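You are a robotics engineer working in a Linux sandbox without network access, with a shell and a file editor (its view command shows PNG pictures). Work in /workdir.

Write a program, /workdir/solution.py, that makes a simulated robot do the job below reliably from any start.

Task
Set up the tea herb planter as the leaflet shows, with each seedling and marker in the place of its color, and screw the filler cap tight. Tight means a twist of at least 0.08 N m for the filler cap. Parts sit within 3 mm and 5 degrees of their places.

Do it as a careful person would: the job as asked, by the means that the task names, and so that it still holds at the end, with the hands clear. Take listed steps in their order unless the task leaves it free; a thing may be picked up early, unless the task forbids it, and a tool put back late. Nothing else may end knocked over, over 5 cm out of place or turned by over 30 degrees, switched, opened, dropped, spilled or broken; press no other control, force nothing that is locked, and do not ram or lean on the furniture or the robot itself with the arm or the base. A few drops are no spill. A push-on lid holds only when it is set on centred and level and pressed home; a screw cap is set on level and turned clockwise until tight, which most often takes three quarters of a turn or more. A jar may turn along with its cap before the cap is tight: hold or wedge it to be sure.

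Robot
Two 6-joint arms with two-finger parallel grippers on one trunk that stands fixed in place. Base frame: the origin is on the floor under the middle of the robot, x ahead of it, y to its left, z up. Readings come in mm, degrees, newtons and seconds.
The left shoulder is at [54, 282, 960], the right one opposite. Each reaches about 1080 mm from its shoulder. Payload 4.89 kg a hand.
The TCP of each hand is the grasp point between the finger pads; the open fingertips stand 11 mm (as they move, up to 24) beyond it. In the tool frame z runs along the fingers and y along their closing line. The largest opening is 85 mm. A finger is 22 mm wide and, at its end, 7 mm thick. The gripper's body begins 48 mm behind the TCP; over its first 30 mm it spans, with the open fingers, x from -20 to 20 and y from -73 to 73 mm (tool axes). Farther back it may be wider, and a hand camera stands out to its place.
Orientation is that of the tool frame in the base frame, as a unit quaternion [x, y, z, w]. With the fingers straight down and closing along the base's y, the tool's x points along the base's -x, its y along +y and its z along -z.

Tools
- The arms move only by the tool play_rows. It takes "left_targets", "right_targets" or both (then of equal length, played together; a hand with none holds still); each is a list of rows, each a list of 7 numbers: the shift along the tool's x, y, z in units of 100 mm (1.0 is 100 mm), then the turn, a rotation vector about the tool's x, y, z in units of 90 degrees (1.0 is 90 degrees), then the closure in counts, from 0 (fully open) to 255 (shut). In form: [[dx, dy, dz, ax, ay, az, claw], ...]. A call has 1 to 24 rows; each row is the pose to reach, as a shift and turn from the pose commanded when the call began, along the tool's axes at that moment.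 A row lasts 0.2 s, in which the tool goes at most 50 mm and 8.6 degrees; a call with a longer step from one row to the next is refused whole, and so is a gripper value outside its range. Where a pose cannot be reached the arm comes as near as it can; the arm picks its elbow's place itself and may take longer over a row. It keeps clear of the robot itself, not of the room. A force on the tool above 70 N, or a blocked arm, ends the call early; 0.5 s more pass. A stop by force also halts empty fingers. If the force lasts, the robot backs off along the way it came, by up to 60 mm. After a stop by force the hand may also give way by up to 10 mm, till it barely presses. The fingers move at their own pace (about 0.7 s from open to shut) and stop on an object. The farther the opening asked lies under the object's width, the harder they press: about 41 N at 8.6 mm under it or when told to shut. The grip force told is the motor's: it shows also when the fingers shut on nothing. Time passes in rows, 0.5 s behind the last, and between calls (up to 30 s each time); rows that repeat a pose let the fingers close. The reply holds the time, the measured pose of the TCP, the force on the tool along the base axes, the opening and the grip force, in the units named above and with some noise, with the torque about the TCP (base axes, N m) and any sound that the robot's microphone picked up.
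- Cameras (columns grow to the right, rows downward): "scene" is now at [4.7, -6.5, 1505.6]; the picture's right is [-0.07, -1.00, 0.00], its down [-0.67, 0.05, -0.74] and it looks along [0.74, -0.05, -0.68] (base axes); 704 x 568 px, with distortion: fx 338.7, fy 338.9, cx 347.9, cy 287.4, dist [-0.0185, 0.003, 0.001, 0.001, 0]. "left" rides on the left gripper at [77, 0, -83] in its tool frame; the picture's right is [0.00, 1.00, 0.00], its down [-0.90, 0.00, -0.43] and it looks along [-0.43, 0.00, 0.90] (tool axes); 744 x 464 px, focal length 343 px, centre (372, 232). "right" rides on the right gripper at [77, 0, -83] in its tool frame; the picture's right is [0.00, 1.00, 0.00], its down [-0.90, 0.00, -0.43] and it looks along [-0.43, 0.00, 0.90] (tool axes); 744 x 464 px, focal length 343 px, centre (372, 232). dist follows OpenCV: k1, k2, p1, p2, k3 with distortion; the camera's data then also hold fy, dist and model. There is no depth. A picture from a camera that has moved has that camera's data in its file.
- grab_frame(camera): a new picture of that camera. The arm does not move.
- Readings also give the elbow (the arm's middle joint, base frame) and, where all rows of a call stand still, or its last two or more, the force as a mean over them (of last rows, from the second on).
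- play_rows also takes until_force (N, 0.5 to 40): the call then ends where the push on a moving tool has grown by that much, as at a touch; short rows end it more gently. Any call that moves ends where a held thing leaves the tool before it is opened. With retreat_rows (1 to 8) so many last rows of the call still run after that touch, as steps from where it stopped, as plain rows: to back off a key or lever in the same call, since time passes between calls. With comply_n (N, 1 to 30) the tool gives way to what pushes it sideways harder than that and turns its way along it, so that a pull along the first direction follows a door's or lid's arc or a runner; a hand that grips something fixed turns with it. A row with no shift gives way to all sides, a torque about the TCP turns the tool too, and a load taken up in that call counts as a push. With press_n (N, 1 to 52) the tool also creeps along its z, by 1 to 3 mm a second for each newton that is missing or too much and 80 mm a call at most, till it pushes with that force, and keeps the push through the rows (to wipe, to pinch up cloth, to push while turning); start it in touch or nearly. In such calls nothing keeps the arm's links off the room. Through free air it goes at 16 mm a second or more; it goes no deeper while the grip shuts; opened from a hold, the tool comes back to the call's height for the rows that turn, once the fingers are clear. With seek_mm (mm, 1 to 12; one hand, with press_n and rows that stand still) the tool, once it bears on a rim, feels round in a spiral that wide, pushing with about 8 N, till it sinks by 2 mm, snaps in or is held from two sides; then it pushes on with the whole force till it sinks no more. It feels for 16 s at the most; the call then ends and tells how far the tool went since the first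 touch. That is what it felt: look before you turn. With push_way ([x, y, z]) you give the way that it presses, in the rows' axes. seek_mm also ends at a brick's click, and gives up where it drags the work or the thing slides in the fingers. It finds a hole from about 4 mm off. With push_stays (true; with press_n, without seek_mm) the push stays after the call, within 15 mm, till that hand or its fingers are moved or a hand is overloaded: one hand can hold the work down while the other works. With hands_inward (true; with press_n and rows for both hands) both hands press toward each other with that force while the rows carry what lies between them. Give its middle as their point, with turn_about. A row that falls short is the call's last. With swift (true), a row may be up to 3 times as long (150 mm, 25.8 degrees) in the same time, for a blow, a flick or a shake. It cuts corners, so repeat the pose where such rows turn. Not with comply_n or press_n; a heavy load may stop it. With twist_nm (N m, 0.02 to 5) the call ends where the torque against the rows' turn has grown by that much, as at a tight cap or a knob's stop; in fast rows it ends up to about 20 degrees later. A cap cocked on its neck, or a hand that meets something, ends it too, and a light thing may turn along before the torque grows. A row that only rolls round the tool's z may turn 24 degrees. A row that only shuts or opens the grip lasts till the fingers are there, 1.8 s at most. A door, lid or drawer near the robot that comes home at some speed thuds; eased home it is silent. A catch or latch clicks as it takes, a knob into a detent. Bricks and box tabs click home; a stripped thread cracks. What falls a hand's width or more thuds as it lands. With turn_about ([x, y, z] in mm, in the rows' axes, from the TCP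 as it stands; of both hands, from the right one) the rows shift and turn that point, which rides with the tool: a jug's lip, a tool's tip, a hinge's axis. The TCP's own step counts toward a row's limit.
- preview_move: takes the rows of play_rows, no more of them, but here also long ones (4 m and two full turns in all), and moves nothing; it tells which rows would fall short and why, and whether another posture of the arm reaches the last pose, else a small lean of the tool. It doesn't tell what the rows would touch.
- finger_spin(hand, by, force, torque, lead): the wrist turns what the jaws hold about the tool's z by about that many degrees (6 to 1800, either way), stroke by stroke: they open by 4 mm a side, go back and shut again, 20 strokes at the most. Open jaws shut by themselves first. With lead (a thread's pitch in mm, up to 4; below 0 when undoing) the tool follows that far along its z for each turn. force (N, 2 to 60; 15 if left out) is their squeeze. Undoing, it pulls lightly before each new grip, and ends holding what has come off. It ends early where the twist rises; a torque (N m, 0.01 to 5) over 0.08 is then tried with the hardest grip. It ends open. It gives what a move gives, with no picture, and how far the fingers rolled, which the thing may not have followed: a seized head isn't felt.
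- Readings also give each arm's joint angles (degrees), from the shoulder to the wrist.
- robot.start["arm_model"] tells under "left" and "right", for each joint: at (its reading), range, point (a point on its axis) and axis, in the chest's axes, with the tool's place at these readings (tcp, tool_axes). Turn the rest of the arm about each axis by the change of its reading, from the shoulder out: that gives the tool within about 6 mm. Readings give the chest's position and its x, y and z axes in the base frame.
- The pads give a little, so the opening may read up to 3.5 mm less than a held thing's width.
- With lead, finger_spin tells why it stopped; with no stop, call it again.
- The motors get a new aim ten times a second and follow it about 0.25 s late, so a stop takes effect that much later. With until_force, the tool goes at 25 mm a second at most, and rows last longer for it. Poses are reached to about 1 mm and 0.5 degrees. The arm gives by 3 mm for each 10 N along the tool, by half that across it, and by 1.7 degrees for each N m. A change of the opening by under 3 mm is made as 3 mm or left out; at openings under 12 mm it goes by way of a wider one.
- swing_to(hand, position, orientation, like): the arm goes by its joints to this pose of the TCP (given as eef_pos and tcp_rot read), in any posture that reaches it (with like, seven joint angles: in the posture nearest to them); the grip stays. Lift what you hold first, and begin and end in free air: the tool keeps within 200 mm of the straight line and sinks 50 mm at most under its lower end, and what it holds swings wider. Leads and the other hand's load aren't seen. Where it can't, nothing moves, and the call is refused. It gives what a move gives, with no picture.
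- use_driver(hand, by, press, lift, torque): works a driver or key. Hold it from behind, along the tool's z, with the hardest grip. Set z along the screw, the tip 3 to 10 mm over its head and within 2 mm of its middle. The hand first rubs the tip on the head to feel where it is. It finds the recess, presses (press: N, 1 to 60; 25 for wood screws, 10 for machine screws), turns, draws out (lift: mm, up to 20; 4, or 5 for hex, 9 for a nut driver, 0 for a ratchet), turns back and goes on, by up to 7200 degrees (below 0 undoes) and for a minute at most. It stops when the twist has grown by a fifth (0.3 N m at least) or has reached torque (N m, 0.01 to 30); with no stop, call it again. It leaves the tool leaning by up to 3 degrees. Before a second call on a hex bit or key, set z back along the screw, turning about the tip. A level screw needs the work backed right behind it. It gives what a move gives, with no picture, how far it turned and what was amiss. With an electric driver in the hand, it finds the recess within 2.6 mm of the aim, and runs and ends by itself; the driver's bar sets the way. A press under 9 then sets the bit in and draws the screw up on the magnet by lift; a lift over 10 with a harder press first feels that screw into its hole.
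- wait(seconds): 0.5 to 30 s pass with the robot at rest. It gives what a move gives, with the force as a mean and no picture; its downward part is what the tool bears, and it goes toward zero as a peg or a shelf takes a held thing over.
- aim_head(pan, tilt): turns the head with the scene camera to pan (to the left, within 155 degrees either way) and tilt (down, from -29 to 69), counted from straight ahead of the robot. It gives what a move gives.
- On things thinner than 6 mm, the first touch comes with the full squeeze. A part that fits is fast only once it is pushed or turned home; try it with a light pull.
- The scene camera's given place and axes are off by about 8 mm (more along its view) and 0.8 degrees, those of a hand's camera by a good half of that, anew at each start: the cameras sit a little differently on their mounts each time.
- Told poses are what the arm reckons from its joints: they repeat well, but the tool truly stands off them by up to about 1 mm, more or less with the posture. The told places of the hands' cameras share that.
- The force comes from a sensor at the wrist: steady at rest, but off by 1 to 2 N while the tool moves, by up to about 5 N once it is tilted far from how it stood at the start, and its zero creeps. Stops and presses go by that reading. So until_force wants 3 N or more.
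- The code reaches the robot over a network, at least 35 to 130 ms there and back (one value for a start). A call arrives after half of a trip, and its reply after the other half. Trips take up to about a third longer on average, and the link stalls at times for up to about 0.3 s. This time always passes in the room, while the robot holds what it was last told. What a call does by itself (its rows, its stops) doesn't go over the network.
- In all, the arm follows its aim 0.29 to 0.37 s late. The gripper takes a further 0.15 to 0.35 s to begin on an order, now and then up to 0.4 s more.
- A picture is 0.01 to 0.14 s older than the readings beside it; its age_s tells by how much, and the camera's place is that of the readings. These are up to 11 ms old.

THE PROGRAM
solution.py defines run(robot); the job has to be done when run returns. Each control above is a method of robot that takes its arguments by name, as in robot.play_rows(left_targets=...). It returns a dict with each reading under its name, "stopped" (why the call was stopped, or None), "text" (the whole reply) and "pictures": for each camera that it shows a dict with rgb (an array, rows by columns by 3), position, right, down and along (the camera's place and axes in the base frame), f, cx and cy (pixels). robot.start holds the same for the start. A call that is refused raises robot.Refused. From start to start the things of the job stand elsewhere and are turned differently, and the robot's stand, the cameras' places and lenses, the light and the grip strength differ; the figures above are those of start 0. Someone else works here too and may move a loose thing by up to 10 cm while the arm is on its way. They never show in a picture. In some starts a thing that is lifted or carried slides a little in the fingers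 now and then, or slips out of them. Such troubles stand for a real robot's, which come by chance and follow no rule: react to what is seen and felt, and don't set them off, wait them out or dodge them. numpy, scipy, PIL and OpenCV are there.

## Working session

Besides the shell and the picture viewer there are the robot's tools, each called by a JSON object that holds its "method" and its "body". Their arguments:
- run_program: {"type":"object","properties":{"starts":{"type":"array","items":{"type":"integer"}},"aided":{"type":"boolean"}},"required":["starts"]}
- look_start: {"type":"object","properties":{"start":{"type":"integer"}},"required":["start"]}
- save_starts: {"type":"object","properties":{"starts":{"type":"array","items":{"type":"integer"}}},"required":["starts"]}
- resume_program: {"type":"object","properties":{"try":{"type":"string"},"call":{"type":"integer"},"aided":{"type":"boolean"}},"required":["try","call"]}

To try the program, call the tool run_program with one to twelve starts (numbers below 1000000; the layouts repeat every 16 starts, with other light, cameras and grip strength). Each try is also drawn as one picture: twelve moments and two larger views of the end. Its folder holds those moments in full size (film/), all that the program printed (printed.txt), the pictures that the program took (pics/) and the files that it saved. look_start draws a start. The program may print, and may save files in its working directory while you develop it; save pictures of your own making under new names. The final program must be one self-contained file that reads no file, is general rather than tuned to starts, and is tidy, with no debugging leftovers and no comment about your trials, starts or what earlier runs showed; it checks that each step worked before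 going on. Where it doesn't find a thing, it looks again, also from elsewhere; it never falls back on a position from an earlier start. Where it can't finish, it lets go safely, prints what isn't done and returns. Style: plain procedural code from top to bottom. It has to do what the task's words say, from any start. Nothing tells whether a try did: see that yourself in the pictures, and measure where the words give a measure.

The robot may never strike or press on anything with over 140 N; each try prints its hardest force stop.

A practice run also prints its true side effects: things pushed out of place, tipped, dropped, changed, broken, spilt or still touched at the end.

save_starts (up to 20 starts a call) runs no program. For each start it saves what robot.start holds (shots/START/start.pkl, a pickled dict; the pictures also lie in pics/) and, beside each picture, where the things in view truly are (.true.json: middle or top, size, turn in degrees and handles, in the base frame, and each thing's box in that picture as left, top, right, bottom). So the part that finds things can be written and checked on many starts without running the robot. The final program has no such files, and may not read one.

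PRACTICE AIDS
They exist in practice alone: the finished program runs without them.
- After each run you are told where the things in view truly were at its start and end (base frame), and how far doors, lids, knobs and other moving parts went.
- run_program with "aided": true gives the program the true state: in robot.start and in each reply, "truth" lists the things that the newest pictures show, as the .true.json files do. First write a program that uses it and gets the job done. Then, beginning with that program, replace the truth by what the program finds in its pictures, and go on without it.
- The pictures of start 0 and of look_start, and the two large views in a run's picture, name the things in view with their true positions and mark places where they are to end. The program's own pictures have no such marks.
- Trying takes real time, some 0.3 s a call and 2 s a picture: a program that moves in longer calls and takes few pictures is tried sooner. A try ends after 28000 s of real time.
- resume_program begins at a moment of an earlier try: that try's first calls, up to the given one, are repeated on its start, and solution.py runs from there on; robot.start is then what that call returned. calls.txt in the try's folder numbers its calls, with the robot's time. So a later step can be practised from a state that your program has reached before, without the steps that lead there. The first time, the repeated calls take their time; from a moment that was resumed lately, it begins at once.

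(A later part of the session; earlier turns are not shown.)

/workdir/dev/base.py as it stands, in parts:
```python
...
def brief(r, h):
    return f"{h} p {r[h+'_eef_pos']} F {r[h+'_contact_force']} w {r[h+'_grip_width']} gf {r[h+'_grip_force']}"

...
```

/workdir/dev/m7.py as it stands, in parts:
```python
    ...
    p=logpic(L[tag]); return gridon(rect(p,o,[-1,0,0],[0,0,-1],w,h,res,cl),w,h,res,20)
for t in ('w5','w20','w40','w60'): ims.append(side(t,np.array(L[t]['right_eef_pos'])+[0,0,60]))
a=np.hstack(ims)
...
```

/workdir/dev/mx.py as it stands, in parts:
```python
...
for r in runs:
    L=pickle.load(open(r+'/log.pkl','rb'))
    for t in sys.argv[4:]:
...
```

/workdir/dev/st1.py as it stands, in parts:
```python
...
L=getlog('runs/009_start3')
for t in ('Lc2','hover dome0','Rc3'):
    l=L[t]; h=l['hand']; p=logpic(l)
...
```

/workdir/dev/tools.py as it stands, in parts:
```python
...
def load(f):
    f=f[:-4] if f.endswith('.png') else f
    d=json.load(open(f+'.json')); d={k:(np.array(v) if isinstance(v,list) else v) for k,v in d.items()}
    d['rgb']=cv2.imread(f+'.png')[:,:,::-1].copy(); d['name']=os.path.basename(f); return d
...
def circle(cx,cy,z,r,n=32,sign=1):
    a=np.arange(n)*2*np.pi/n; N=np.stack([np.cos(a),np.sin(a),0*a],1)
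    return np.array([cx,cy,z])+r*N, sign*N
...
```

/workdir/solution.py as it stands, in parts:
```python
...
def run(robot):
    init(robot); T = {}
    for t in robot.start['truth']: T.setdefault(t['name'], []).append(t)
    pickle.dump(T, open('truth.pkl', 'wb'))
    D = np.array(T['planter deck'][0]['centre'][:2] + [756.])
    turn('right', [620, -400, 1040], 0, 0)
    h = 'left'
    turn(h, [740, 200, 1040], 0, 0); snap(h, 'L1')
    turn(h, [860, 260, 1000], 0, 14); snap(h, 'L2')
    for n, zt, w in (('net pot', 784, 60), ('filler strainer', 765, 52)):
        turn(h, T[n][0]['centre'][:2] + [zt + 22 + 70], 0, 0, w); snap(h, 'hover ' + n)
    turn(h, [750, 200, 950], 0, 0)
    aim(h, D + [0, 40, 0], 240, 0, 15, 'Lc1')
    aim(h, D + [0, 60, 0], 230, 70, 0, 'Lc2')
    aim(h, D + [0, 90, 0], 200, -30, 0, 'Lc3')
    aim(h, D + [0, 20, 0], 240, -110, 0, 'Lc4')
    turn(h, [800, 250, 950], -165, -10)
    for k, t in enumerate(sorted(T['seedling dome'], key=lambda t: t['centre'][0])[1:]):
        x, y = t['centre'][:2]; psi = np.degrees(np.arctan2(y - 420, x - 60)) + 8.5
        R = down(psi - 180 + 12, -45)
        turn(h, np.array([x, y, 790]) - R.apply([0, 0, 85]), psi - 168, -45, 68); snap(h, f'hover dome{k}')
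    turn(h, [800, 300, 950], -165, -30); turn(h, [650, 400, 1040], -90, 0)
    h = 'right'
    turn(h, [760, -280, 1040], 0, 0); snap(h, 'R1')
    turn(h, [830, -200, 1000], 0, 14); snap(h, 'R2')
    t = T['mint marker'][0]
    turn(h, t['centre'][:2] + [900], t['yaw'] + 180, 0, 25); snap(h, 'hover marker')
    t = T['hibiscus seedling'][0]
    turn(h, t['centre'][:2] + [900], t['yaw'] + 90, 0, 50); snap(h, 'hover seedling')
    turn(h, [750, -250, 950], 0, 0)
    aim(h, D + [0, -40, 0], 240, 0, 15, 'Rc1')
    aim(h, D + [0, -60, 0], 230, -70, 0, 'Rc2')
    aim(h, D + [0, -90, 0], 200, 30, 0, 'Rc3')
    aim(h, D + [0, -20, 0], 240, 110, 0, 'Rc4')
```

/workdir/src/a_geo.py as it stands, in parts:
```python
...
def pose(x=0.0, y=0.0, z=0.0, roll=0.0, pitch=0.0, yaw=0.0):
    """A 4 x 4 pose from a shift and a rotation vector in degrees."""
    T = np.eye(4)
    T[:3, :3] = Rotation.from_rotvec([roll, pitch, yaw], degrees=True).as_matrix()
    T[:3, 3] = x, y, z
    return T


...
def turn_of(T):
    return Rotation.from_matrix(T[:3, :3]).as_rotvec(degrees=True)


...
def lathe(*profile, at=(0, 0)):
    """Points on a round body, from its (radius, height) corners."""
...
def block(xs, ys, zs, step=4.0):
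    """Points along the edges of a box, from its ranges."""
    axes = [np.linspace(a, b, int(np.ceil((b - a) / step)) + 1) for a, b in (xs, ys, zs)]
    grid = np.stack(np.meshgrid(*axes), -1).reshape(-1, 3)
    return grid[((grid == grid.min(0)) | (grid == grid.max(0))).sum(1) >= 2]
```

View /workdir/runs/006_start0/film.png

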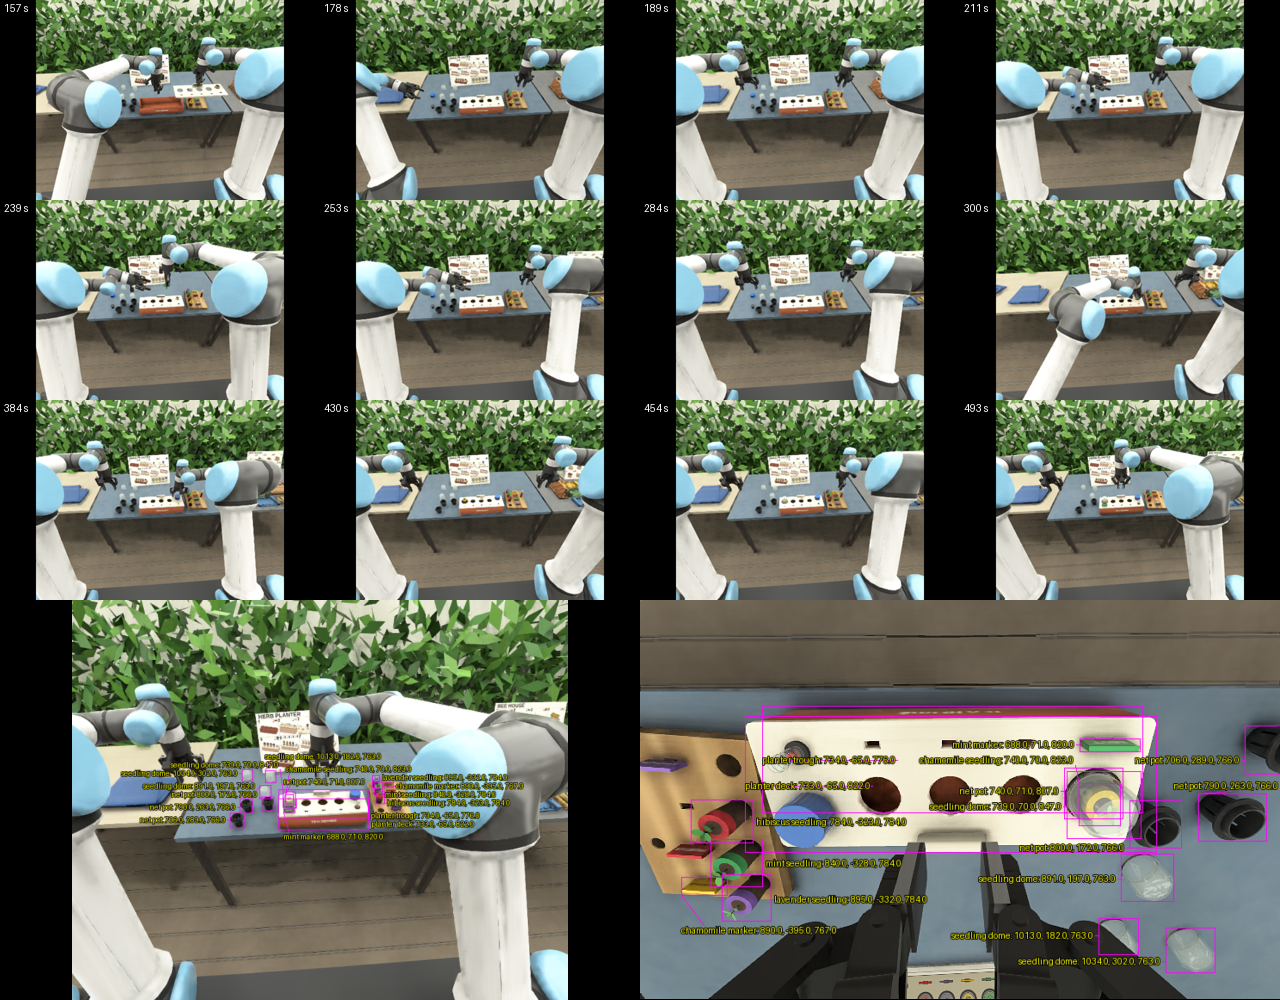

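```bash
cd /workdir; cat > src/b_kinds.py <<'E'


# ---------------------------------------------------------------- the kit, in mm

TABLE = 740.0
HERBS = ['green', 'yellow', 'purple', 'red']     # the leaflet's order, from the left
ROWS = [137.0, 68.0, -1.0, -70.0]                # their places along the deck
NECK = (24.0, -138.0)
GAUGE_HOLE = (-37.0, -138.0)

# Ranges of brightness, red over green and blue over green, as logarithms, once the table's colour is evened out.
TABLE_RGB = np.array([105.0, 124.0, 143.0])
COLOURS = {
    'white': [(0.35, 2), (-0.05, 0.1), (-0.15, 0.03)],
    'orange': [(-0.8, 0.4), (0.4, 0.9), (-0.5, -0.1)],
    'wood': [(-0.4, 0.5), (0.1, 0.3), (-0.6, -0.2)],
    'black': [(-3, -0.5), (-0.08, 0.08), (-0.08, 0.08)],
    'grey': [(-0.4, 0.3), (-0.05, 0.05), (-0.05, 0.07)],
    'clear': [(0.15, 0.6), (-0.13, -0.02), (0.0, 0.1)],
    'blue': [(-0.4, 0.4), (-0.8, -0.28), (0.28, 0.8)],
    'green': [(-0.4, 0.5), (-0.9, -0.3), (-0.6, -0.2)],
    'yellow': [(-0.4, 0.6), (0.05, 0.3), (-1.5, -0.6)],
    'purple': [(-0.4, 0.6), (0.1, 0.4), (0.3, 0.8)],
    'red': [(-0.5, 0.4), (0.6, 1.4), (-0.05, 0.3)],
    'soil': [(-1.5, -0.4), (0.08, 0.4), (-0.3, 0)],
}

# A shape is a list of convex pieces: (points, colour, whether it is a hole).
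SHAPES = {
    'deck': [(block((-65, 65), (-172, 172), (0, 0)), 'white', False),
             (block((-57, 57), (-180, 180), (0, 0)), 'white', False),
             (lathe((7.4, 0), at=GAUGE_HOLE)[::3], 'white', True)]
            + [(lathe((21, 0), at=(8, y)), 'white', True) for y in ROWS]
            + [(block((-46.8, -41.2), (y - 6.5, y + 6.5), (0, 0), 1.5), 'white', True) for y in ROWS],
    'trough': [(block((-65, 65), (-180, 180), (0, 72)), 'orange', False)],
    'rack': [(block((-115, 115), (-85, 85), (0, 23)), 'wood', False)],
    'pot': [(lathe((27, 40), (27, 42.5)), 'black', False),
            (lathe((15.5, 0), (19.7, 40), (20.5, 53)), 'black', False)],
    'dome': [(lathe((25, 0), (25, 38), (17.8, 47)), 'clear', False)],
    'cap': [(lathe((23, 0), (23, 27)), 'blue', False)],
    'strainer': [(lathe((16.5, 28), (16.5, 30)), 'grey', False),
                 (lathe((11.7, 0), (13, 28)), 'grey', False)],
    'gauge': [(lathe((11, 61.5), (11, 65)), 'black', False),
              (lathe((7, 0), (7, 61.5)), 'black', False)],
}
for herb in HERBS:
    SHAPES[herb + ' seedling'] = [(lathe((15.5, 48), (15.5, 58.5)), herb, False),
                                  (lathe((12, 0), (13, 48)), 'soil', False)]
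    SHAPES[herb + ' marker'] = [(block((-2.5, 2.5), (-21, 21), (22, 44), 2.0), herb, False),
                                (block((-2.5, 2.5), (-6, 6), (4, 22), 2.0), herb, False)]
E
cat > src/c_see.py <<'E'


# ---------------------------------------------------------------- seeing

CAMERA = pose(77, 0, -83, pitch=-25.54) @ pose(yaw=90)      # a hand's camera in its tool frame
MOUNT = {'left': np.eye(4), 'right': np.eye(4)}             # how each camera really sits on its mount
GAIN = {'left': np.ones(3), 'right': np.ones(3)}


def tip_depth(width):
    """How far the fingertips stand beyond the TCP."""
    return np.interp(width, [25, 38.5, 52.4, 65, 85], [24.2, 23, 21, 18, 11])


def finger_boxes(width):
    """The fingers and their linkages as ranges in the tool frame."""
    tip, w = tip_depth(width), width / 2
    left = [((-11, 11), (w, w + 7), (tip - 6, tip)),
            ((-11, 11), (w, w + 14), (tip - 42, tip - 6)),
            ((-14, 14), (w - 4, w + 32), (-65, tip - 42))]
    return left + [(xs, (-ys[1], -ys[0]), zs) for xs, ys, zs in left]


def project(view, points, eye=None):
    p = put(inv(view['eye'] if eye is None else eye), points)
    return view['f'] * p[..., :2] / np.maximum(p[..., 2:], 5) + view['centre']


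def sample(image, uv):
    """Values of an image between its pixels; zero outside of it."""
    uv = np.clip(uv, -9, 2000).astype(np.float32)
    return cv2.remap(image, uv[..., 0], uv[..., 1], cv2.INTER_LINEAR)


def hide(view, points, margin=4):
    """Marks the part of a picture that a convex body covers."""
    hull = cv2.convexHull(np.clip(project(view, points), -3000, 3000).astype(np.int32))
    cv2.fillConvexPoly(view['free'], hull, 0)
    cv2.polylines(view['free'], [hull], True, 0, 2 * margin)


def make_view(picture, hand, tcp, width):
    """A hand camera's picture with its pose, its evened colours and the part that the fingers leave free."""
    rgb = picture['rgb'].astype(np.float32)
    r, g, b = cv2.split(rgb)
    table = (b > 1.15 * r) & (b < 2 * r) & (g > r) & (b > g) & (b > 50)
    if table.sum() > 8000:
        GAIN[hand] = TABLE_RGB / np.median(rgb[table], axis=0)
    rgb = (rgb * GAIN[hand]).astype(np.float32)
    r, g, b = cv2.split(np.log(cv2.GaussianBlur(rgb, (0, 0), 0.8) + 8))
    tool = pose(*tcp)
    axes = np.array([picture['right'], picture['down'], picture['along']]).T
    tool[:3, :3] = Rotation.from_matrix(axes @ CAMERA[:3, :3].T).as_matrix()
    view = {'tool': tool, 'eye': tool @ CAMERA @ MOUNT[hand], 'f': picture['f'], 'rgb': rgb, 'likes': {},
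            'centre': np.array([picture['cx'], picture['cy']]) - 0.5, 'free': np.ones(r.shape, np.float32),
            'tones': [(r + g + b) / 3 - np.log(TABLE_RGB + 8).mean(), r - g, b - g]}
    for box in finger_boxes(width):
        hide(view, put(tool, block(*box, step=99)))
    return view


def likeness(view, colour):
    """How much each pixel looks like a colour, from 0 to 1."""
    if colour not in view['likes']:
        off = sum((np.maximum(np.maximum(low - tone, tone - high), 0) / soft) ** 2
                  for tone, (low, high), soft in zip(view['tones'], COLOURS[colour], (0.12, 0.04, 0.04)))
        view['likes'][colour] = np.exp(-off).astype(np.float32)
    return view['likes'][colour]


def outline(view, kind, T, floor=-np.inf):
    """The edges that a thing at pose T shows: per piece its points, their pixels, outward normals and colour."""
    pieces = []
    for points, colour, hole in SHAPES[kind]:
        points = points[put(T, points)[:, 2] > floor]
        if len(points) > 8:
            uv = project(view, put(T, points))
            distance = norm(put(T, points.mean(0)) - view['eye'][:3, 3])
            pieces.append((points, uv, ConvexHull(uv, qhull_options='QJ').equations, colour, hole, distance))
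    edges = []
    for points, uv, sides, colour, hole, distance in pieces:
        gap = uv @ sides[:, :2].T + sides[:, 2]
        shown = gap.max(1) > -0.2
        normal = np.exp(4 * (gap - gap.max(1, keepdims=True))) @ sides[:, :2]
        normal *= (-1 if hole else 1) / (norm(normal, axis=1, keepdims=True) + 1e-9)
        if np.ptp(points[:, 2]) == 0:       # of a flat face, only the edges that hide their own side wall
            shown &= ((project(view, put(T, points - [0, 0, 10])) - uv) * normal).sum(1) < 0
        for _, other_uv, other, other_colour, other_hole, other_distance in pieces:
            if other_uv is not uv and not hole and not other_hole and (other_colour == colour or other_distance < distance):
                shown &= (uv @ other[:, :2].T + other[:, 2]).max(1) > 0.5
        if shown.any():
            edges.append((points[shown], uv[shown], normal[shown], colour))
    return edges


def match(view, kind, T, reach, floor=-np.inf):
    """Seeks each edge point within reach pixels: points, found pixels, normals, and how many were sought."""
    steps = np.arange(-reach - 3, reach + 3.1, 0.5)
    found, sought = [(np.zeros((0, 3)), np.zeros((0, 2)), np.zeros((0, 2)))], 0
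    for points, uv, normal, colour in outline(view, kind, T, floor):
        line = uv[:, None] + steps[:, None] * normal[:, None]
        rgb, like, free = (sample(image, line) for image in (view['rgb'], likeness(view, colour), view['free']))
        slope = norm(rgb[:, 8:-4] - rgb[:, 4:-8], axis=2)
        drop = np.maximum(like[:, :-12], like[:, 2:-10]) - np.minimum(like[:, 12:], like[:, 10:-2])
        score = slope * np.clip(drop, 0, 0.6) * (free[:, :-12] > 0.99) * (free[:, 12:] > 0.99)
        best = (score * np.exp(-(steps[6:-6] / (reach + 2)) ** 2)).argmax(1)[:, None]
        near = abs(np.arange(slope.shape[1]) - best) <= 4
        weight = np.maximum(slope - 0.6 * (slope * near).max(1, keepdims=True), 0) * near + 1e-9
        shift = weight @ steps[6:-6] / weight.sum(1)
        seen = free[:, len(steps) // 2 - 6:len(steps) // 2 + 7].min(1) > 0.99
        good = seen & (score.max(1) > 3)
        found.append((points[good], (uv + shift[:, None] * normal)[good], normal[good]))
        sought += seen.sum()
    return [np.vstack(column) for column in zip(*found)] + [sought]


def misses(view, matched, T, eye=None):
    points, uv, normal, _ = matched
    return ((project(view, put(T, points), eye) - uv) * normal).sum(1)


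def fit(views, kind, T, slack, frame=None, reach=10, floor=-np.inf):
    """Lays a thing's outline on the pictures. Its pose may change along and about the axes of frame (its own if
    none is given) by about slack. Returns the pose and the share of the outline that lies on edges."""
    frame = T if frame is None else frame
    rest = inv(frame) @ T
    slack = np.array(slack, float)
    free = slack > 0

    def moved(q):
        change = np.zeros(6)
        change[free] = q * slack[free]
        return frame @ pose(*change) @ rest

    def errors(q):
        return np.concatenate([misses(v, m, moved(q)) for v, m in zip(views, matched)] + [q])

    q = np.zeros(free.sum())
    for span in (reach, reach, reach // 2 + 1, 4, 3):
        matched = [match(view, kind, moved(q), span, floor) for view in views]
        q = least_squares(errors, q, loss='soft_l1', f_scale=0.15 * span, max_nfev=12).x
    on_edge = (abs(errors(q)[:-len(q)]) < 1.5).sum()
    return moved(q), on_edge / max(sum(m[3] for m in matched), 16)


def search(views, kind, rest, xs, ys, yaws=(0,), step=2.5, floor=-np.inf):
    """Likely poses of a thing within the ranges xs and ys, best first. It stands or lies as in the pose rest. Level by
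    level, the pictures are laid on a plan of the table and compared with the thing's cross-section."""
    pad = int(max(norm(put(rest, points)[:, :2], axis=1).max() for points, _, _ in SHAPES[kind]) / step) + 8
    x, y = np.meshgrid(*(np.arange(a - pad * step, b + pad * step, step) for a, b in (xs, ys)))
    top = max(put(rest, points)[:, 2].max() for points, _, _ in SHAPES[kind])
    bottom = max(floor, min(put(rest, points)[:, 2].min() for points, _, _ in SHAPES[kind]))
    colour = SHAPES[kind][0][1]
    total, count = np.zeros((len(yaws),) + x.shape, np.float32), 0
    for z in np.linspace(top - 1, bottom + 1, 4) if top > bottom + 2 else [top]:
        slices = [(p[abs(put(rest, p)[:, 2] - z) < 4], hole) for p, c, hole in SHAPES[kind] if c == colour]
        slices = [(p, hole) for p, hole in slices if len(p)]
        if not slices:
            continue
        like, seen = 0, 0
        for view in views:
            uv = project(view, np.dstack([x, y, 0 * x + z]))
            like = like + sample(likeness(view, colour) * view['free'], uv)
            seen = seen + sample(view['free'], uv)
        plan = ((like + 0.03) / (seen + 0.1)).astype(np.float32)
        for k, yaw in enumerate(yaws):
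            mask = np.zeros((2 * pad + 1,) * 2, np.float32)
            for points, hole in slices:
                corners = np.round(put(pose(yaw=yaw) @ rest, points)[:, :2] / step + pad).astype(np.int32)
                cv2.fillConvexPoly(mask, cv2.convexHull(corners), 0 if hole else 1)
            rim = cv2.dilate(mask, np.ones((9, 9))) - mask
            total[k] += cv2.filter2D(plan, -1, mask / mask.sum() - 0.6 * rim / rim.sum())
        count += 1
    score = (total.max(0) / count)[pad:-pad, pad:-pad]
    peaks = np.argwhere((score > 0.2) & (score == cv2.dilate(score, np.ones((9, 9)))))
    peaks = sorted(peaks, key=lambda ij: -score[tuple(ij)])
    return [(pose(x[i, j], y[i, j], yaw=yaws[total[:, i, j].argmax()]) @ rest, score[i - pad, j - pad]) for i, j in np.array(peaks).reshape(-1, 2)[:12] + pad]


def calibrate(hand, views, deck):
    """Finds how the camera sits on its mount from pictures of the deck; returns the deck's pose and the mean miss."""
    matched = []
    for view in views:
        T = deck
        for reach in (20, 8):
            T, _ = fit([view], 'deck', T, [8, 8, 8, 1, 1, 1], view['eye'], reach)
        matched.append(match(view, 'deck', T, 3))

    def errors(q):
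        rows = [misses(v, m, deck @ pose(*q[6:]), v['eye'] @ pose(*q[:6])) for v, m in zip(views, matched)]
        return np.concatenate(rows + [q / [8, 8, 8, 1, 1, 1, 50, 50, 3, 0.3, 0.3, 20]])

    result = least_squares(errors, np.zeros(12), loss='soft_l1', f_scale=0.4)
    MOUNT[hand] = MOUNT[hand] @ pose(*result.x[:6])
    return deck @ pose(*result.x[6:]), np.median(abs(result.fun))
E
cat > dev/env.py <<'E'
import sys,pickle,time,warnings,os
for f in ('a_geo','b_kinds','c_see'): exec(open(f'/workdir/src/{f}.py').read())
np.set_printoptions(precision=2,suppress=True,linewidth=180)
def getlog(run): return {l['tag']:l for l in pickle.load(open(run+'/log.pkl','rb'))}
def V(l): 
    h=l['hand']; v=make_view(l['pic'],h,l[h+'_eef_pos'],l[h+'_grip_width']); v['raw']=l['pic']['rgb']; v['tag']=l['tag']; return v
def P6(T): return np.r_[T[:3,3],turn_of(T)]
def draw(view,items,s=2,crop=None,floor=-np.inf,mask=True,reach=3):
    im=view['raw'].copy()
    if mask:
        e=cv2.morphologyEx(view['free'],cv2.MORPH_GRADIENT,np.ones((2,2)))>0; im[e]=(0,255,255)
    im=cv2.resize(im,None,fx=s,fy=s,interpolation=cv2.INTER_CUBIC)
    for kind,T in items:
        for u,v in (match(view,kind,T,reach,floor)[1]+.5)*s-.5: cv2.circle(im,(int(u*16),int(v*16)),20,(0,255,0),-1,cv2.LINE_AA,4)
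        for _,uv,n,_ in outline(view,kind,T,floor):
            for u,v in (uv+.5)*s-.5:
                if abs(u)<1e4 and abs(v)<1e4: cv2.circle(im,(int(u*16),int(v*16)),14,(255,0,0),-1,cv2.LINE_AA,4)
    if crop is not None:
        if np.isscalar(crop):
            c=project(view,put(items[0][1],SHAPES[items[0][0]][0][0].mean(0)[None]))[0]
            im=cv2.getRectSubPix(im,(int(crop*s),int(crop*s)),(float(c[0]*s),float(c[1]*s)))
        else: im=im[int(crop[1]*s):int(crop[3]*s),int(crop[0]*s):int(crop[2]*s)].copy()
    cv2.putText(im,view.get('tag',''),(4,14),0,0.5,(255,255,0),1)
    return im
def sheet(ims,cols):
    ims=list(ims)
    while len(ims)%cols: ims.append(np.zeros_like(ims[0]))
    cv2.imwrite('/workdir/v/a.png',np.vstack([np.hstack(ims[i:i+cols]) for i in range(0,len(ims),cols)])[:,:,::-1])
def usecal(s):
    C=pickle.load(open('/workdir/dev/cals.pkl','rb'))
    for h in MOUNT: MOUNT[h]=C[s,h][0]
    return C[s,'left'][1],C[s,'right'][1]
E
cat > dev/t1.py <<'E'
exec(open('/workdir/dev/env.py').read())
C={}
for s in range(1,9):
    L=getlog(f'runs/009_start{s}'); tr=pickle.load(open(f'runs/009_start{s}/truth.pkl','rb'))['planter deck'][0]
    for h,c in (('left','L'),('right','R')):
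        MOUNT[h]=np.eye(4); t0=time.time()
        v=V(L[c+'1']); cand=search([v],'deck',pose(z=756),(650,1000),(-250,200),np.arange(-40,41,4),4)
        T,sh=fit([v],'deck',cand[0][0],[20,20,0,0,0,5]); t1=time.time()
        vs=[V(L[f'{c}c{k}']) for k in range(1,5)]
        D,m=calibrate(h,vs,T)
        print(s,h,np.array([x[1] for x in cand[:2]]),round(sh,2),P6(D)-np.r_[tr['centre'][:2],756,0,0,tr['yaw']+90],P6(MOUNT[h]),round(m,2),round(t1-t0,1),round(time.time()-t1,1))
        C[s,h]=(MOUNT[h],D)
q=np.load('dev/cal0.npy')
for h,c in (('left',q[:6]),('right',q[8:14])): C[0,h]=(pose(*c),None)
pickle.dump(C,open('dev/cals.pkl','wb'))
sheet([draw(V(L[t]),[('deck',D)],1.2) for t in ('Rc1','Rc2','Rc3','hover marker')],2)
E
python3 dev/t1.py
```

```text
1 left [0.69 0.61] 0.37 [-0.44  0.45 -0.36 -0.05 -0.19 -0.15] [-1.68 -2.54 15.81  0.27  0.02 -0.24] 0.16 0.1 0.5
1 right [0.78 0.6 ] 0.9 [-0.21  0.6   0.37  0.02 -0.39 -0.01] [-1.33  2.42  5.47 -0.13  0.21 -0.56] 0.18 0.1 0.4
2 left [0.68 0.59] 0.8 [-0.46 -0.73 -0.91 -0.12 -0.15 -0.33] [ 2.93 -3.02  6.16  0.19 -0.24 -0.09] 0.18 0.1 0.4
2 right [0.74 0.58] 0.76 [-0.79 -0.07  0.51 -0.09 -0.13 -0.1 ] [-2.3  -0.15  4.02  0.03 -0.18 -0.34] 0.22 0.1 0.4
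3 left [0.71 0.6 ] 0.91 [ 0.78  1.03 -0.44 -0.09 -0.35  0.55] [ 0.75 -4.87  2.68  0.5  -0.13 -0.49] 0.18 0.1 0.4
3 right [0.76 0.59] 0.93 [ 0.03 -0.1   0.01  0.05 -0.29  0.04] [-0.96  0.66 -0.1  -0.1   0.2  -0.  ] 0.16 0.1 0.4
4 left [0.69 0.61] 0.72 [ 1.06  0.82 -1.39  0.06 -0.33  0.04] [-1.34  0.48  6.04 -0.03  0.67  0.14] 0.19 0.1 0.4
4 right [0.74 0.57] 0.89 [ 0.11 -0.27 -0.33 -0.02 -0.15 -0.01] [-2.7   4.66  4.69 -0.37 -0.24  0.16] 0.19 0.1 0.4
5 left [0.69 0.6 ] 0.93 [-0.78  0.08  1.57 -0.07 -0.17 -1.2 ] [-0.23 -1.3  -4.58 -0.33 -0.59  0.78] 0.2 0.1 0.4
5 right [0.74 0.57] 0.79 [-0.23 -0.68  0.39 -0.06 -0.24 -0.24] [-5.68 -1.31  6.17 -0.52  0.05 -0.27] 0.2 0.1 0.4
6 left [0.63 0.59] 0.9 [-0.27 -0.1  -0.78 -0.04 -0.09  0.11] [-3.3   0.15  0.76  0.09 -0.1   0.56] 0.17 0.1 0.4
6 right [0.77 0.6 ] 0.99 [-0.17 -0.11 -2.01  0.02 -0.07  0.13] [ 1.96 -2.71 -2.96 -0.13 -0.71  0.65] 0.17 0.1 0.4
7 left [0.71 0.61] 0.79 [-0.15  0.5  -1.5   0.02 -0.13 -0.05] [-0.84 -0.87 -4.5   0.04 -0.56  0.54] 0.17 0.1 0.4
7 right [0.81 0.62] 0.9 [-0.46 -0.47  0.69  0.02 -0.12  0.4 ] [ 3.67  1.4   0.32  0.15  0.21 -0.18] 0.18 0.1 0.4
8 left [0.69 0.6 ] 0.9 [ 0.33  0.35  0.23  0.02 -0.19 -0.  ] [ 1.37 -4.04  0.32 -0.09 -0.01 -0.05] 0.17 0.1 0.4
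8 right [0.76 0.58] 0.85 [-0.57  0.01 -1.26  0.06 -0.2  -0.14] [1.06 1.82 8.51 0.15 0.11 0.57] 0.19 0.1 0.4
```

View /workdir/v/a.png

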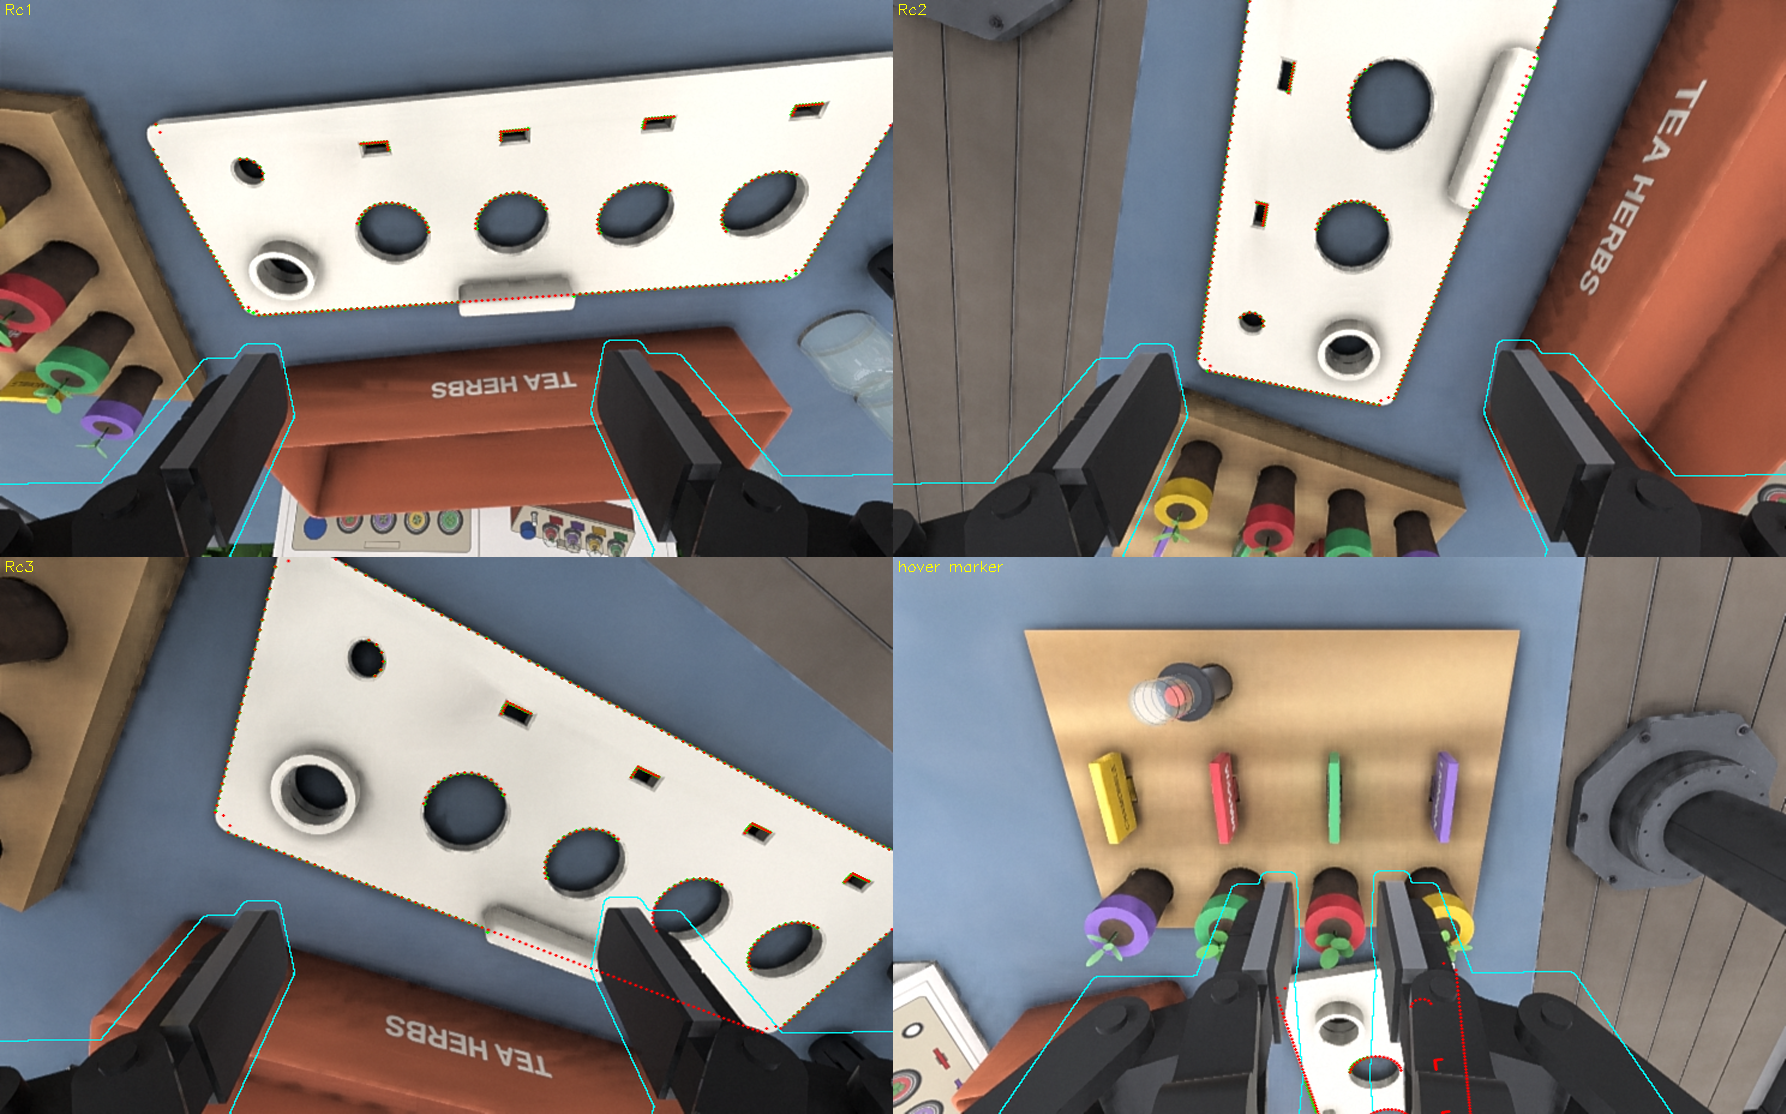

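```bash
cd /workdir; cat > dev/t2.py <<'E'
exec(open('/workdir/dev/env.py').read())
# joint geometry refinement of the deck
obs=[]
for s in range(1,9):
    L=getlog(f'runs/009_start{s}'); D=usecal(s)
    for h,c,d in (('left','L',D[0]),('right','R',D[1])):
        vs=[V(L[f'{c}c{k}']) for k in range(1,5)]
        ms=[]
        for v in vs:
            p,uv,n,_=match(v,'deck',d,3)
            k=~((p[:,0]>60)&(abs(p[:,1])<45))&~((abs(p[:,0])>55)&(abs(p[:,1])>170))
            ms.append((p[k],uv[k],n[k],0)); v={k:v[k] for k in('eye','f','centre')}
        obs.append(([{k:v[k] for k in('eye','f','centre')} for v in vs],ms,d))
names='hx hy h0 h1 h2 h3 hv hr sv shx shy gx gy gr s0 s1 s2 s3'.split()
def geo(p,g):
    p=p.copy(); x,y=p[:,0].copy(),p[:,1].copy()
    m=abs(x)>64.9; p[m,0]+=np.sign(x[m])*g[0]
    m=abs(y)>179.9; p[m,1]+=np.sign(y[m])*g[1]
    for k,r in enumerate(ROWS):
        m=abs(np.hypot(x-8,y-r)-21)<.1; p[m,1]+=g[2+k]+(y[m]-r)/21*g[7]; p[m,0]+=g[6]+(x[m]-8)/21*g[7]
        m=(abs(x+44)<3)&(abs(y-r)<7); p[m,1]+=g[14+k]+(y[m]-r)/6.5*g[10]; p[m,0]+=g[8]+(x[m]+44)/2.8*g[9]
    m=np.hypot(x+37,y+138)<8; p[m,0]+=g[11]+(x[m]+37)/7.4*g[13]; p[m,1]+=g[12]+(y[m]+138)/7.4*g[13]
    return p
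from scipy.sparse import lil_matrix
def res1(o,g,q):
    vs,ms,d=o
    return np.concatenate([misses(v,(geo(m[0],g),)+m[1:],d@pose(*q[6:12]),v['eye']@pose(*q[:6]))+q[12] for v,m in zip(vs,ms)])
ns=[len(res1(o,np.zeros(18),np.zeros(13))) for o in obs]
S=lil_matrix((sum(ns),18+13*16)); a=0
for k,n in enumerate(ns): S[a:a+n,:18]=1; S[a:a+n,18+13*k:31+13*k]=1; a+=n
def res(z):
    g=z[:18].copy(); g[:2]=0
    return np.concatenate([res1(o,g,z[18+13*k:31+13*k]) for k,o in enumerate(obs)])
r=least_squares(res,np.zeros(18+13*16),jac_sparsity=S,loss='soft_l1',f_scale=.3,x_scale='jac',max_nfev=40)
print(np.median(abs(r.fun)),dict(zip(names,r.x[:18].round(2).tolist())))
for k,o in enumerate(obs):
    q=r.x[18+13*k:31+13*k]; print(q[:6],P6(o[2]@pose(*q[6:12]))[2:5],q[12].round(2))
E
time python3 dev/t2.py
```

```text
0.13716454995003802 {'hx': 0.0, 'hy': 0.0, 'h0': -0.39, 'h1': -0.25, 'h2': -0.06, 'h3': 0.14, 'hv': -0.09, 'hr': -0.18, 'sv': 0.09, 'shx': 0.2, 'shy': 0.1, 'gx': 0.01, 'gy': 0.18, 'gr': 0.18, 's0': -0.27, 's1': -0.24, 's2': 0.09, 's3': 0.13}
[-0.16  0.34 -0.17  0.06  0.01  0.12] [755.4   -0.05  -0.13] 0.33
[ 0.04  0.37 -0.25  0.04  0.02 -0.09] [756.58   0.01  -0.26] 0.1
[-0.14  0.52 -0.28  0.08 -0.    0.14] [754.94  -0.11  -0.06] 0.33
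[ 0.19  0.48 -0.17  0.08 -0.02 -0.13] [755.96  -0.08  -0.06] 0.52
[-0.02  0.35 -0.28  0.04 -0.02  0.09] [755.7   -0.1   -0.26] 0.13
[ 0.03  0.48 -0.22  0.07  0.03 -0.15] [755.89   0.04  -0.2 ] 0.28
[-0.06  0.48 -0.23  0.06 -0.01  0.11] [754.65   0.07  -0.26] 0.22
[ 0.23  0.5  -0.27  0.07 -0.01 -0.12] [755.65  -0.04  -0.05] 0.27
[-0.03  0.59 -0.36  0.07 -0.03  0.16] [757.75  -0.05  -0.06] 0.18
[-0.03  0.35 -0.24  0.03  0.04 -0.11] [756.61  -0.07  -0.12] 0.11
[-0.15  0.49 -0.23  0.08  0.    0.13] [755.06  -0.04  -0.02] 0.31
[ 0.06  0.56 -0.17  0.09  0.02 -0.17] [753.62   0.01   0.03] 0.4
[-0.05  0.44 -0.15  0.07 -0.02  0.12] [754.31   0.02  -0.04] 0.27
[ 0.12  0.3  -0.07  0.06 -0.   -0.09] [756.42   0.02  -0.04] 0.27
[-0.03  0.55 -0.3   0.09 -0.03  0.2 ] [755.87   0.01  -0.09] 0.46
[ 0.21  0.29 -0.09  0.05 -0.02 -0.09] [754.48   0.04  -0.11] 0.31
real	0m8.185s
user	0m9.526s
sys	0m0.130s
```

```bash
cd /workdir; cat > dev/t3.py <<'E'
exec(open('/workdir/dev/env.py').read())
st={}
caps={1:(897,358),2:(919,377),3:(966,373),4:(882,344),5:(875,382),8:(917,380)}
def add(name,v,X):
    uv=project(v,X)[None]; ok=sample(v['free'],uv)[0]>.99
    if ok.any(): st.setdefault(name,[]).append(np.stack([sample(t.astype(np.float32),uv)[0][ok] for t in v['tones']],1))
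def ring(c,r,z): return lathe((r,z),at=c[:2])
def facing(v,c,r,z):
    X=ring(c,r,z); d=v['eye'][:3,3]-X; n=X-np.r_[c[:2],z]; return X[(d*n).sum(1)/r/norm(d,axis=1)>.25]
for s in range(1,9):
    L=getlog(f'runs/009_start{s}'); D=usecal(s); T=pickle.load(open(f'runs/009_start{s}/truth.pkl','rb'))
    for t in ('L1','L2','hover dome0','hover dome1','hover filler strainer','hover net pot'):
        v=V(L[t])
        for o in T['net pot']:
            if s!=3: add('pot flange',v,ring(o['centre'],24.5,782.5)); add('pot in',v,ring(o['centre'],12,793))
        for o in T['seedling dome']:
            add('dome top',v,ring(o['centre'],12,787))
            X=facing(v,o['centre'],25,760)
            if len(X): add('dome side',v,X)
            add('table by dome',v,ring(o['centre'],33,740))
        o=T['filler strainer'][0]; add('strainer',v,ring(o['centre'],14.5,770))
        X=facing(v,o['centre'],12.5,752)
        if len(X): add('strainer side',v,X)
        if s in caps:
            add('cap top',v,ring(caps[s],15,767)); X=facing(v,caps[s],23,753)
            if len(X): add('cap side',v,X)
        add('table',v,np.c_[np.linspace(670,1100,30),np.full(30,460),np.full(30,740)])
        o=T['planter trough'][0]; P=pose(*o['centre'][:2],740,yaw=o['yaw']+90)
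        add('trough',v,put(P,block((-45,45),(-160,160),(70,70),20)))
    for t in ('R1','R2','hover marker','hover seedling','Rc1'):
        v=V(L[t]); add('deck',v,put(D[1],block((-56,30),(-168,168),(0,0),20)))
        if t=='Rc1': continue
        for n,c in (('mint','green'),('chamomile','yellow'),('lavender','purple'),('hibiscus','red')):
            o=T[n+' seedling'][0]; add(c+' top',v,ring(o['centre'],13,803.5)); X=facing(v,o['centre'],15.5,798)
            if len(X): add(c+' side',v,X)
            X=facing(v,o['centre'],13,775)
            if len(X): add('soil',v,X)
        m=T['mint marker'][0]; P=pose(*m['centre'][:2],763,yaw=m['yaw']+90)@pose(28,8)
        add('wood',v,put(P,block((-105,105),(-78,-40),(0,0),10))); add('gauge flange',v,ring(put(P,[28,-60,0]),9.3,810))
        add('green marker',v,put(P,np.c_[np.full(10,-28),np.linspace(-24,8,10),np.full(10,26)]))
for k,a in st.items():
    a=np.vstack(a); print(f'{k:14s}',len(a),*[np.percentile(a[:,j],[5,25,50,75,95]) for j in range(3)])
E
time python3 dev/t3.py
```

```text
pot flange     3376 [-1.21 -0.87 -0.79 -0.71 -0.5 ] [-0.07 -0.05 -0.03 -0.02 -0.01] [0.02 0.03 0.04 0.06 0.08]
pot in         3333 [-2.   -1.62 -1.41 -1.27 -1.08] [-0.1  -0.05 -0.04 -0.02  0.01] [0.   0.03 0.05 0.07 0.11]
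dome top       5464 [0.2  0.32 0.39 0.43 0.47] [-0.1  -0.08 -0.07 -0.06 -0.05] [0.01 0.02 0.03 0.04 0.05]
dome side      1535 [-0.    0.07  0.11  0.15  0.21] [-0.13 -0.12 -0.11 -0.1  -0.09] [0.04 0.05 0.06 0.07 0.08]
table by dome  5892 [-0.17 -0.05 -0.    0.15  0.43] [-0.17 -0.16 -0.14 -0.09 -0.05] [0.02 0.04 0.13 0.14 0.15]
strainer       1208 [-0.16 -0.02  0.03  0.1   0.18] [-0.07 -0.05 -0.05 -0.04 -0.03] [0.04 0.05 0.05 0.06 0.08]
strainer side  374 [-0.93 -0.74 -0.66 -0.57 -0.41] [-0.11 -0.08 -0.06 -0.05 -0.04] [0.05 0.06 0.07 0.08 0.11]
cap top        992 [-0.01  0.06  0.08  0.11  0.14] [-0.48 -0.4  -0.36 -0.34 -0.32] [0.39 0.42 0.44 0.46 0.49]
cap side       330 [-0.92 -0.76 -0.68 -0.61 -0.46] [-0.61 -0.56 -0.52 -0.44 -0.34] [0.4  0.48 0.52 0.54 0.57]
table          753 [0.01 0.04 0.08 0.11 0.17] [-0.18 -0.17 -0.16 -0.15 -0.14] [0.12 0.13 0.13 0.14 0.15]
trough         538 [-0.58 -0.34 -0.25 -0.08 -0.  ] [0.55 0.56 0.58 0.6  0.61] [-0.32 -0.31 -0.29 -0.28 -0.25]
deck           992 [-0.41  0.58  0.63  0.68  0.75] [-0.02 -0.01  0.01  0.02  0.04] [-0.07 -0.06 -0.05 -0.03  0.01]
green top      1095 [-0.46 -0.24 -0.16 -0.1  -0.03] [-0.74 -0.71 -0.69 -0.63 -0.52] [-0.64 -0.49 -0.44 -0.43 -0.4 ]
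green side     353 [-0.73 -0.59 -0.51 -0.42 -0.34] [-0.71 -0.66 -0.61 -0.54 -0.3 ] [-0.45 -0.43 -0.41 -0.39 -0.35]
soil           1269 [-1.43 -1.23 -1.11 -1.   -0.28] [-0.46  0.14  0.15  0.17  0.19] [-0.53 -0.14 -0.11 -0.1  -0.08]
yellow top     884 [-0.06  0.04  0.09  0.12  0.18] [-0.05  0.14  0.16  0.17  0.17] [-1.14 -1.09 -1.05 -1.   -0.79]
yellow side    110 [-0.7  -0.36 -0.25 -0.18 -0.1 ] [0.17 0.18 0.19 0.19 0.22] [-1.1  -1.06 -0.92 -0.77 -0.66]
purple top     1256 [-0.34 -0.03  0.1   0.14  0.19] [-0.2   0.21  0.24  0.25  0.27] [-0.13  0.49  0.54  0.56  0.59]
purple side    448 [-0.59 -0.48 -0.38 -0.28 -0.18] [0.21 0.23 0.24 0.25 0.27] [0.26 0.46 0.52 0.56 0.58]
red top        1280 [-0.54 -0.35 -0.28 -0.23 -0.13] [-0.54  0.33  0.95  0.98  1.01] [-0.56 -0.3   0.07  0.09  0.1 ]
red side       328 [-0.83 -0.68 -0.6  -0.53 -0.43] [0.68 0.82 0.88 0.97 1.02] [-0.04  0.02  0.05  0.07  0.09]
wood           1402 [-0.28  0.03  0.09  0.13  0.24] [0.1  0.17 0.18 0.19 0.21] [-0.35 -0.33 -0.31 -0.29 -0.12]
gauge flange   1280 [-0.83 -0.61 -0.48 -0.14  0.06] [-0.08 -0.02  0.01  0.12  0.47] [-0.26 -0.02  0.02  0.04  0.09]
green marker   320 [-0.06  0.    0.04  0.07  0.12] [-0.67 -0.66 -0.64 -0.6  -0.25] [-0.42 -0.4  -0.39 -0.38 -0.34]
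real	0m2.116s
user	0m2.153s
sys	0m0.148s
```

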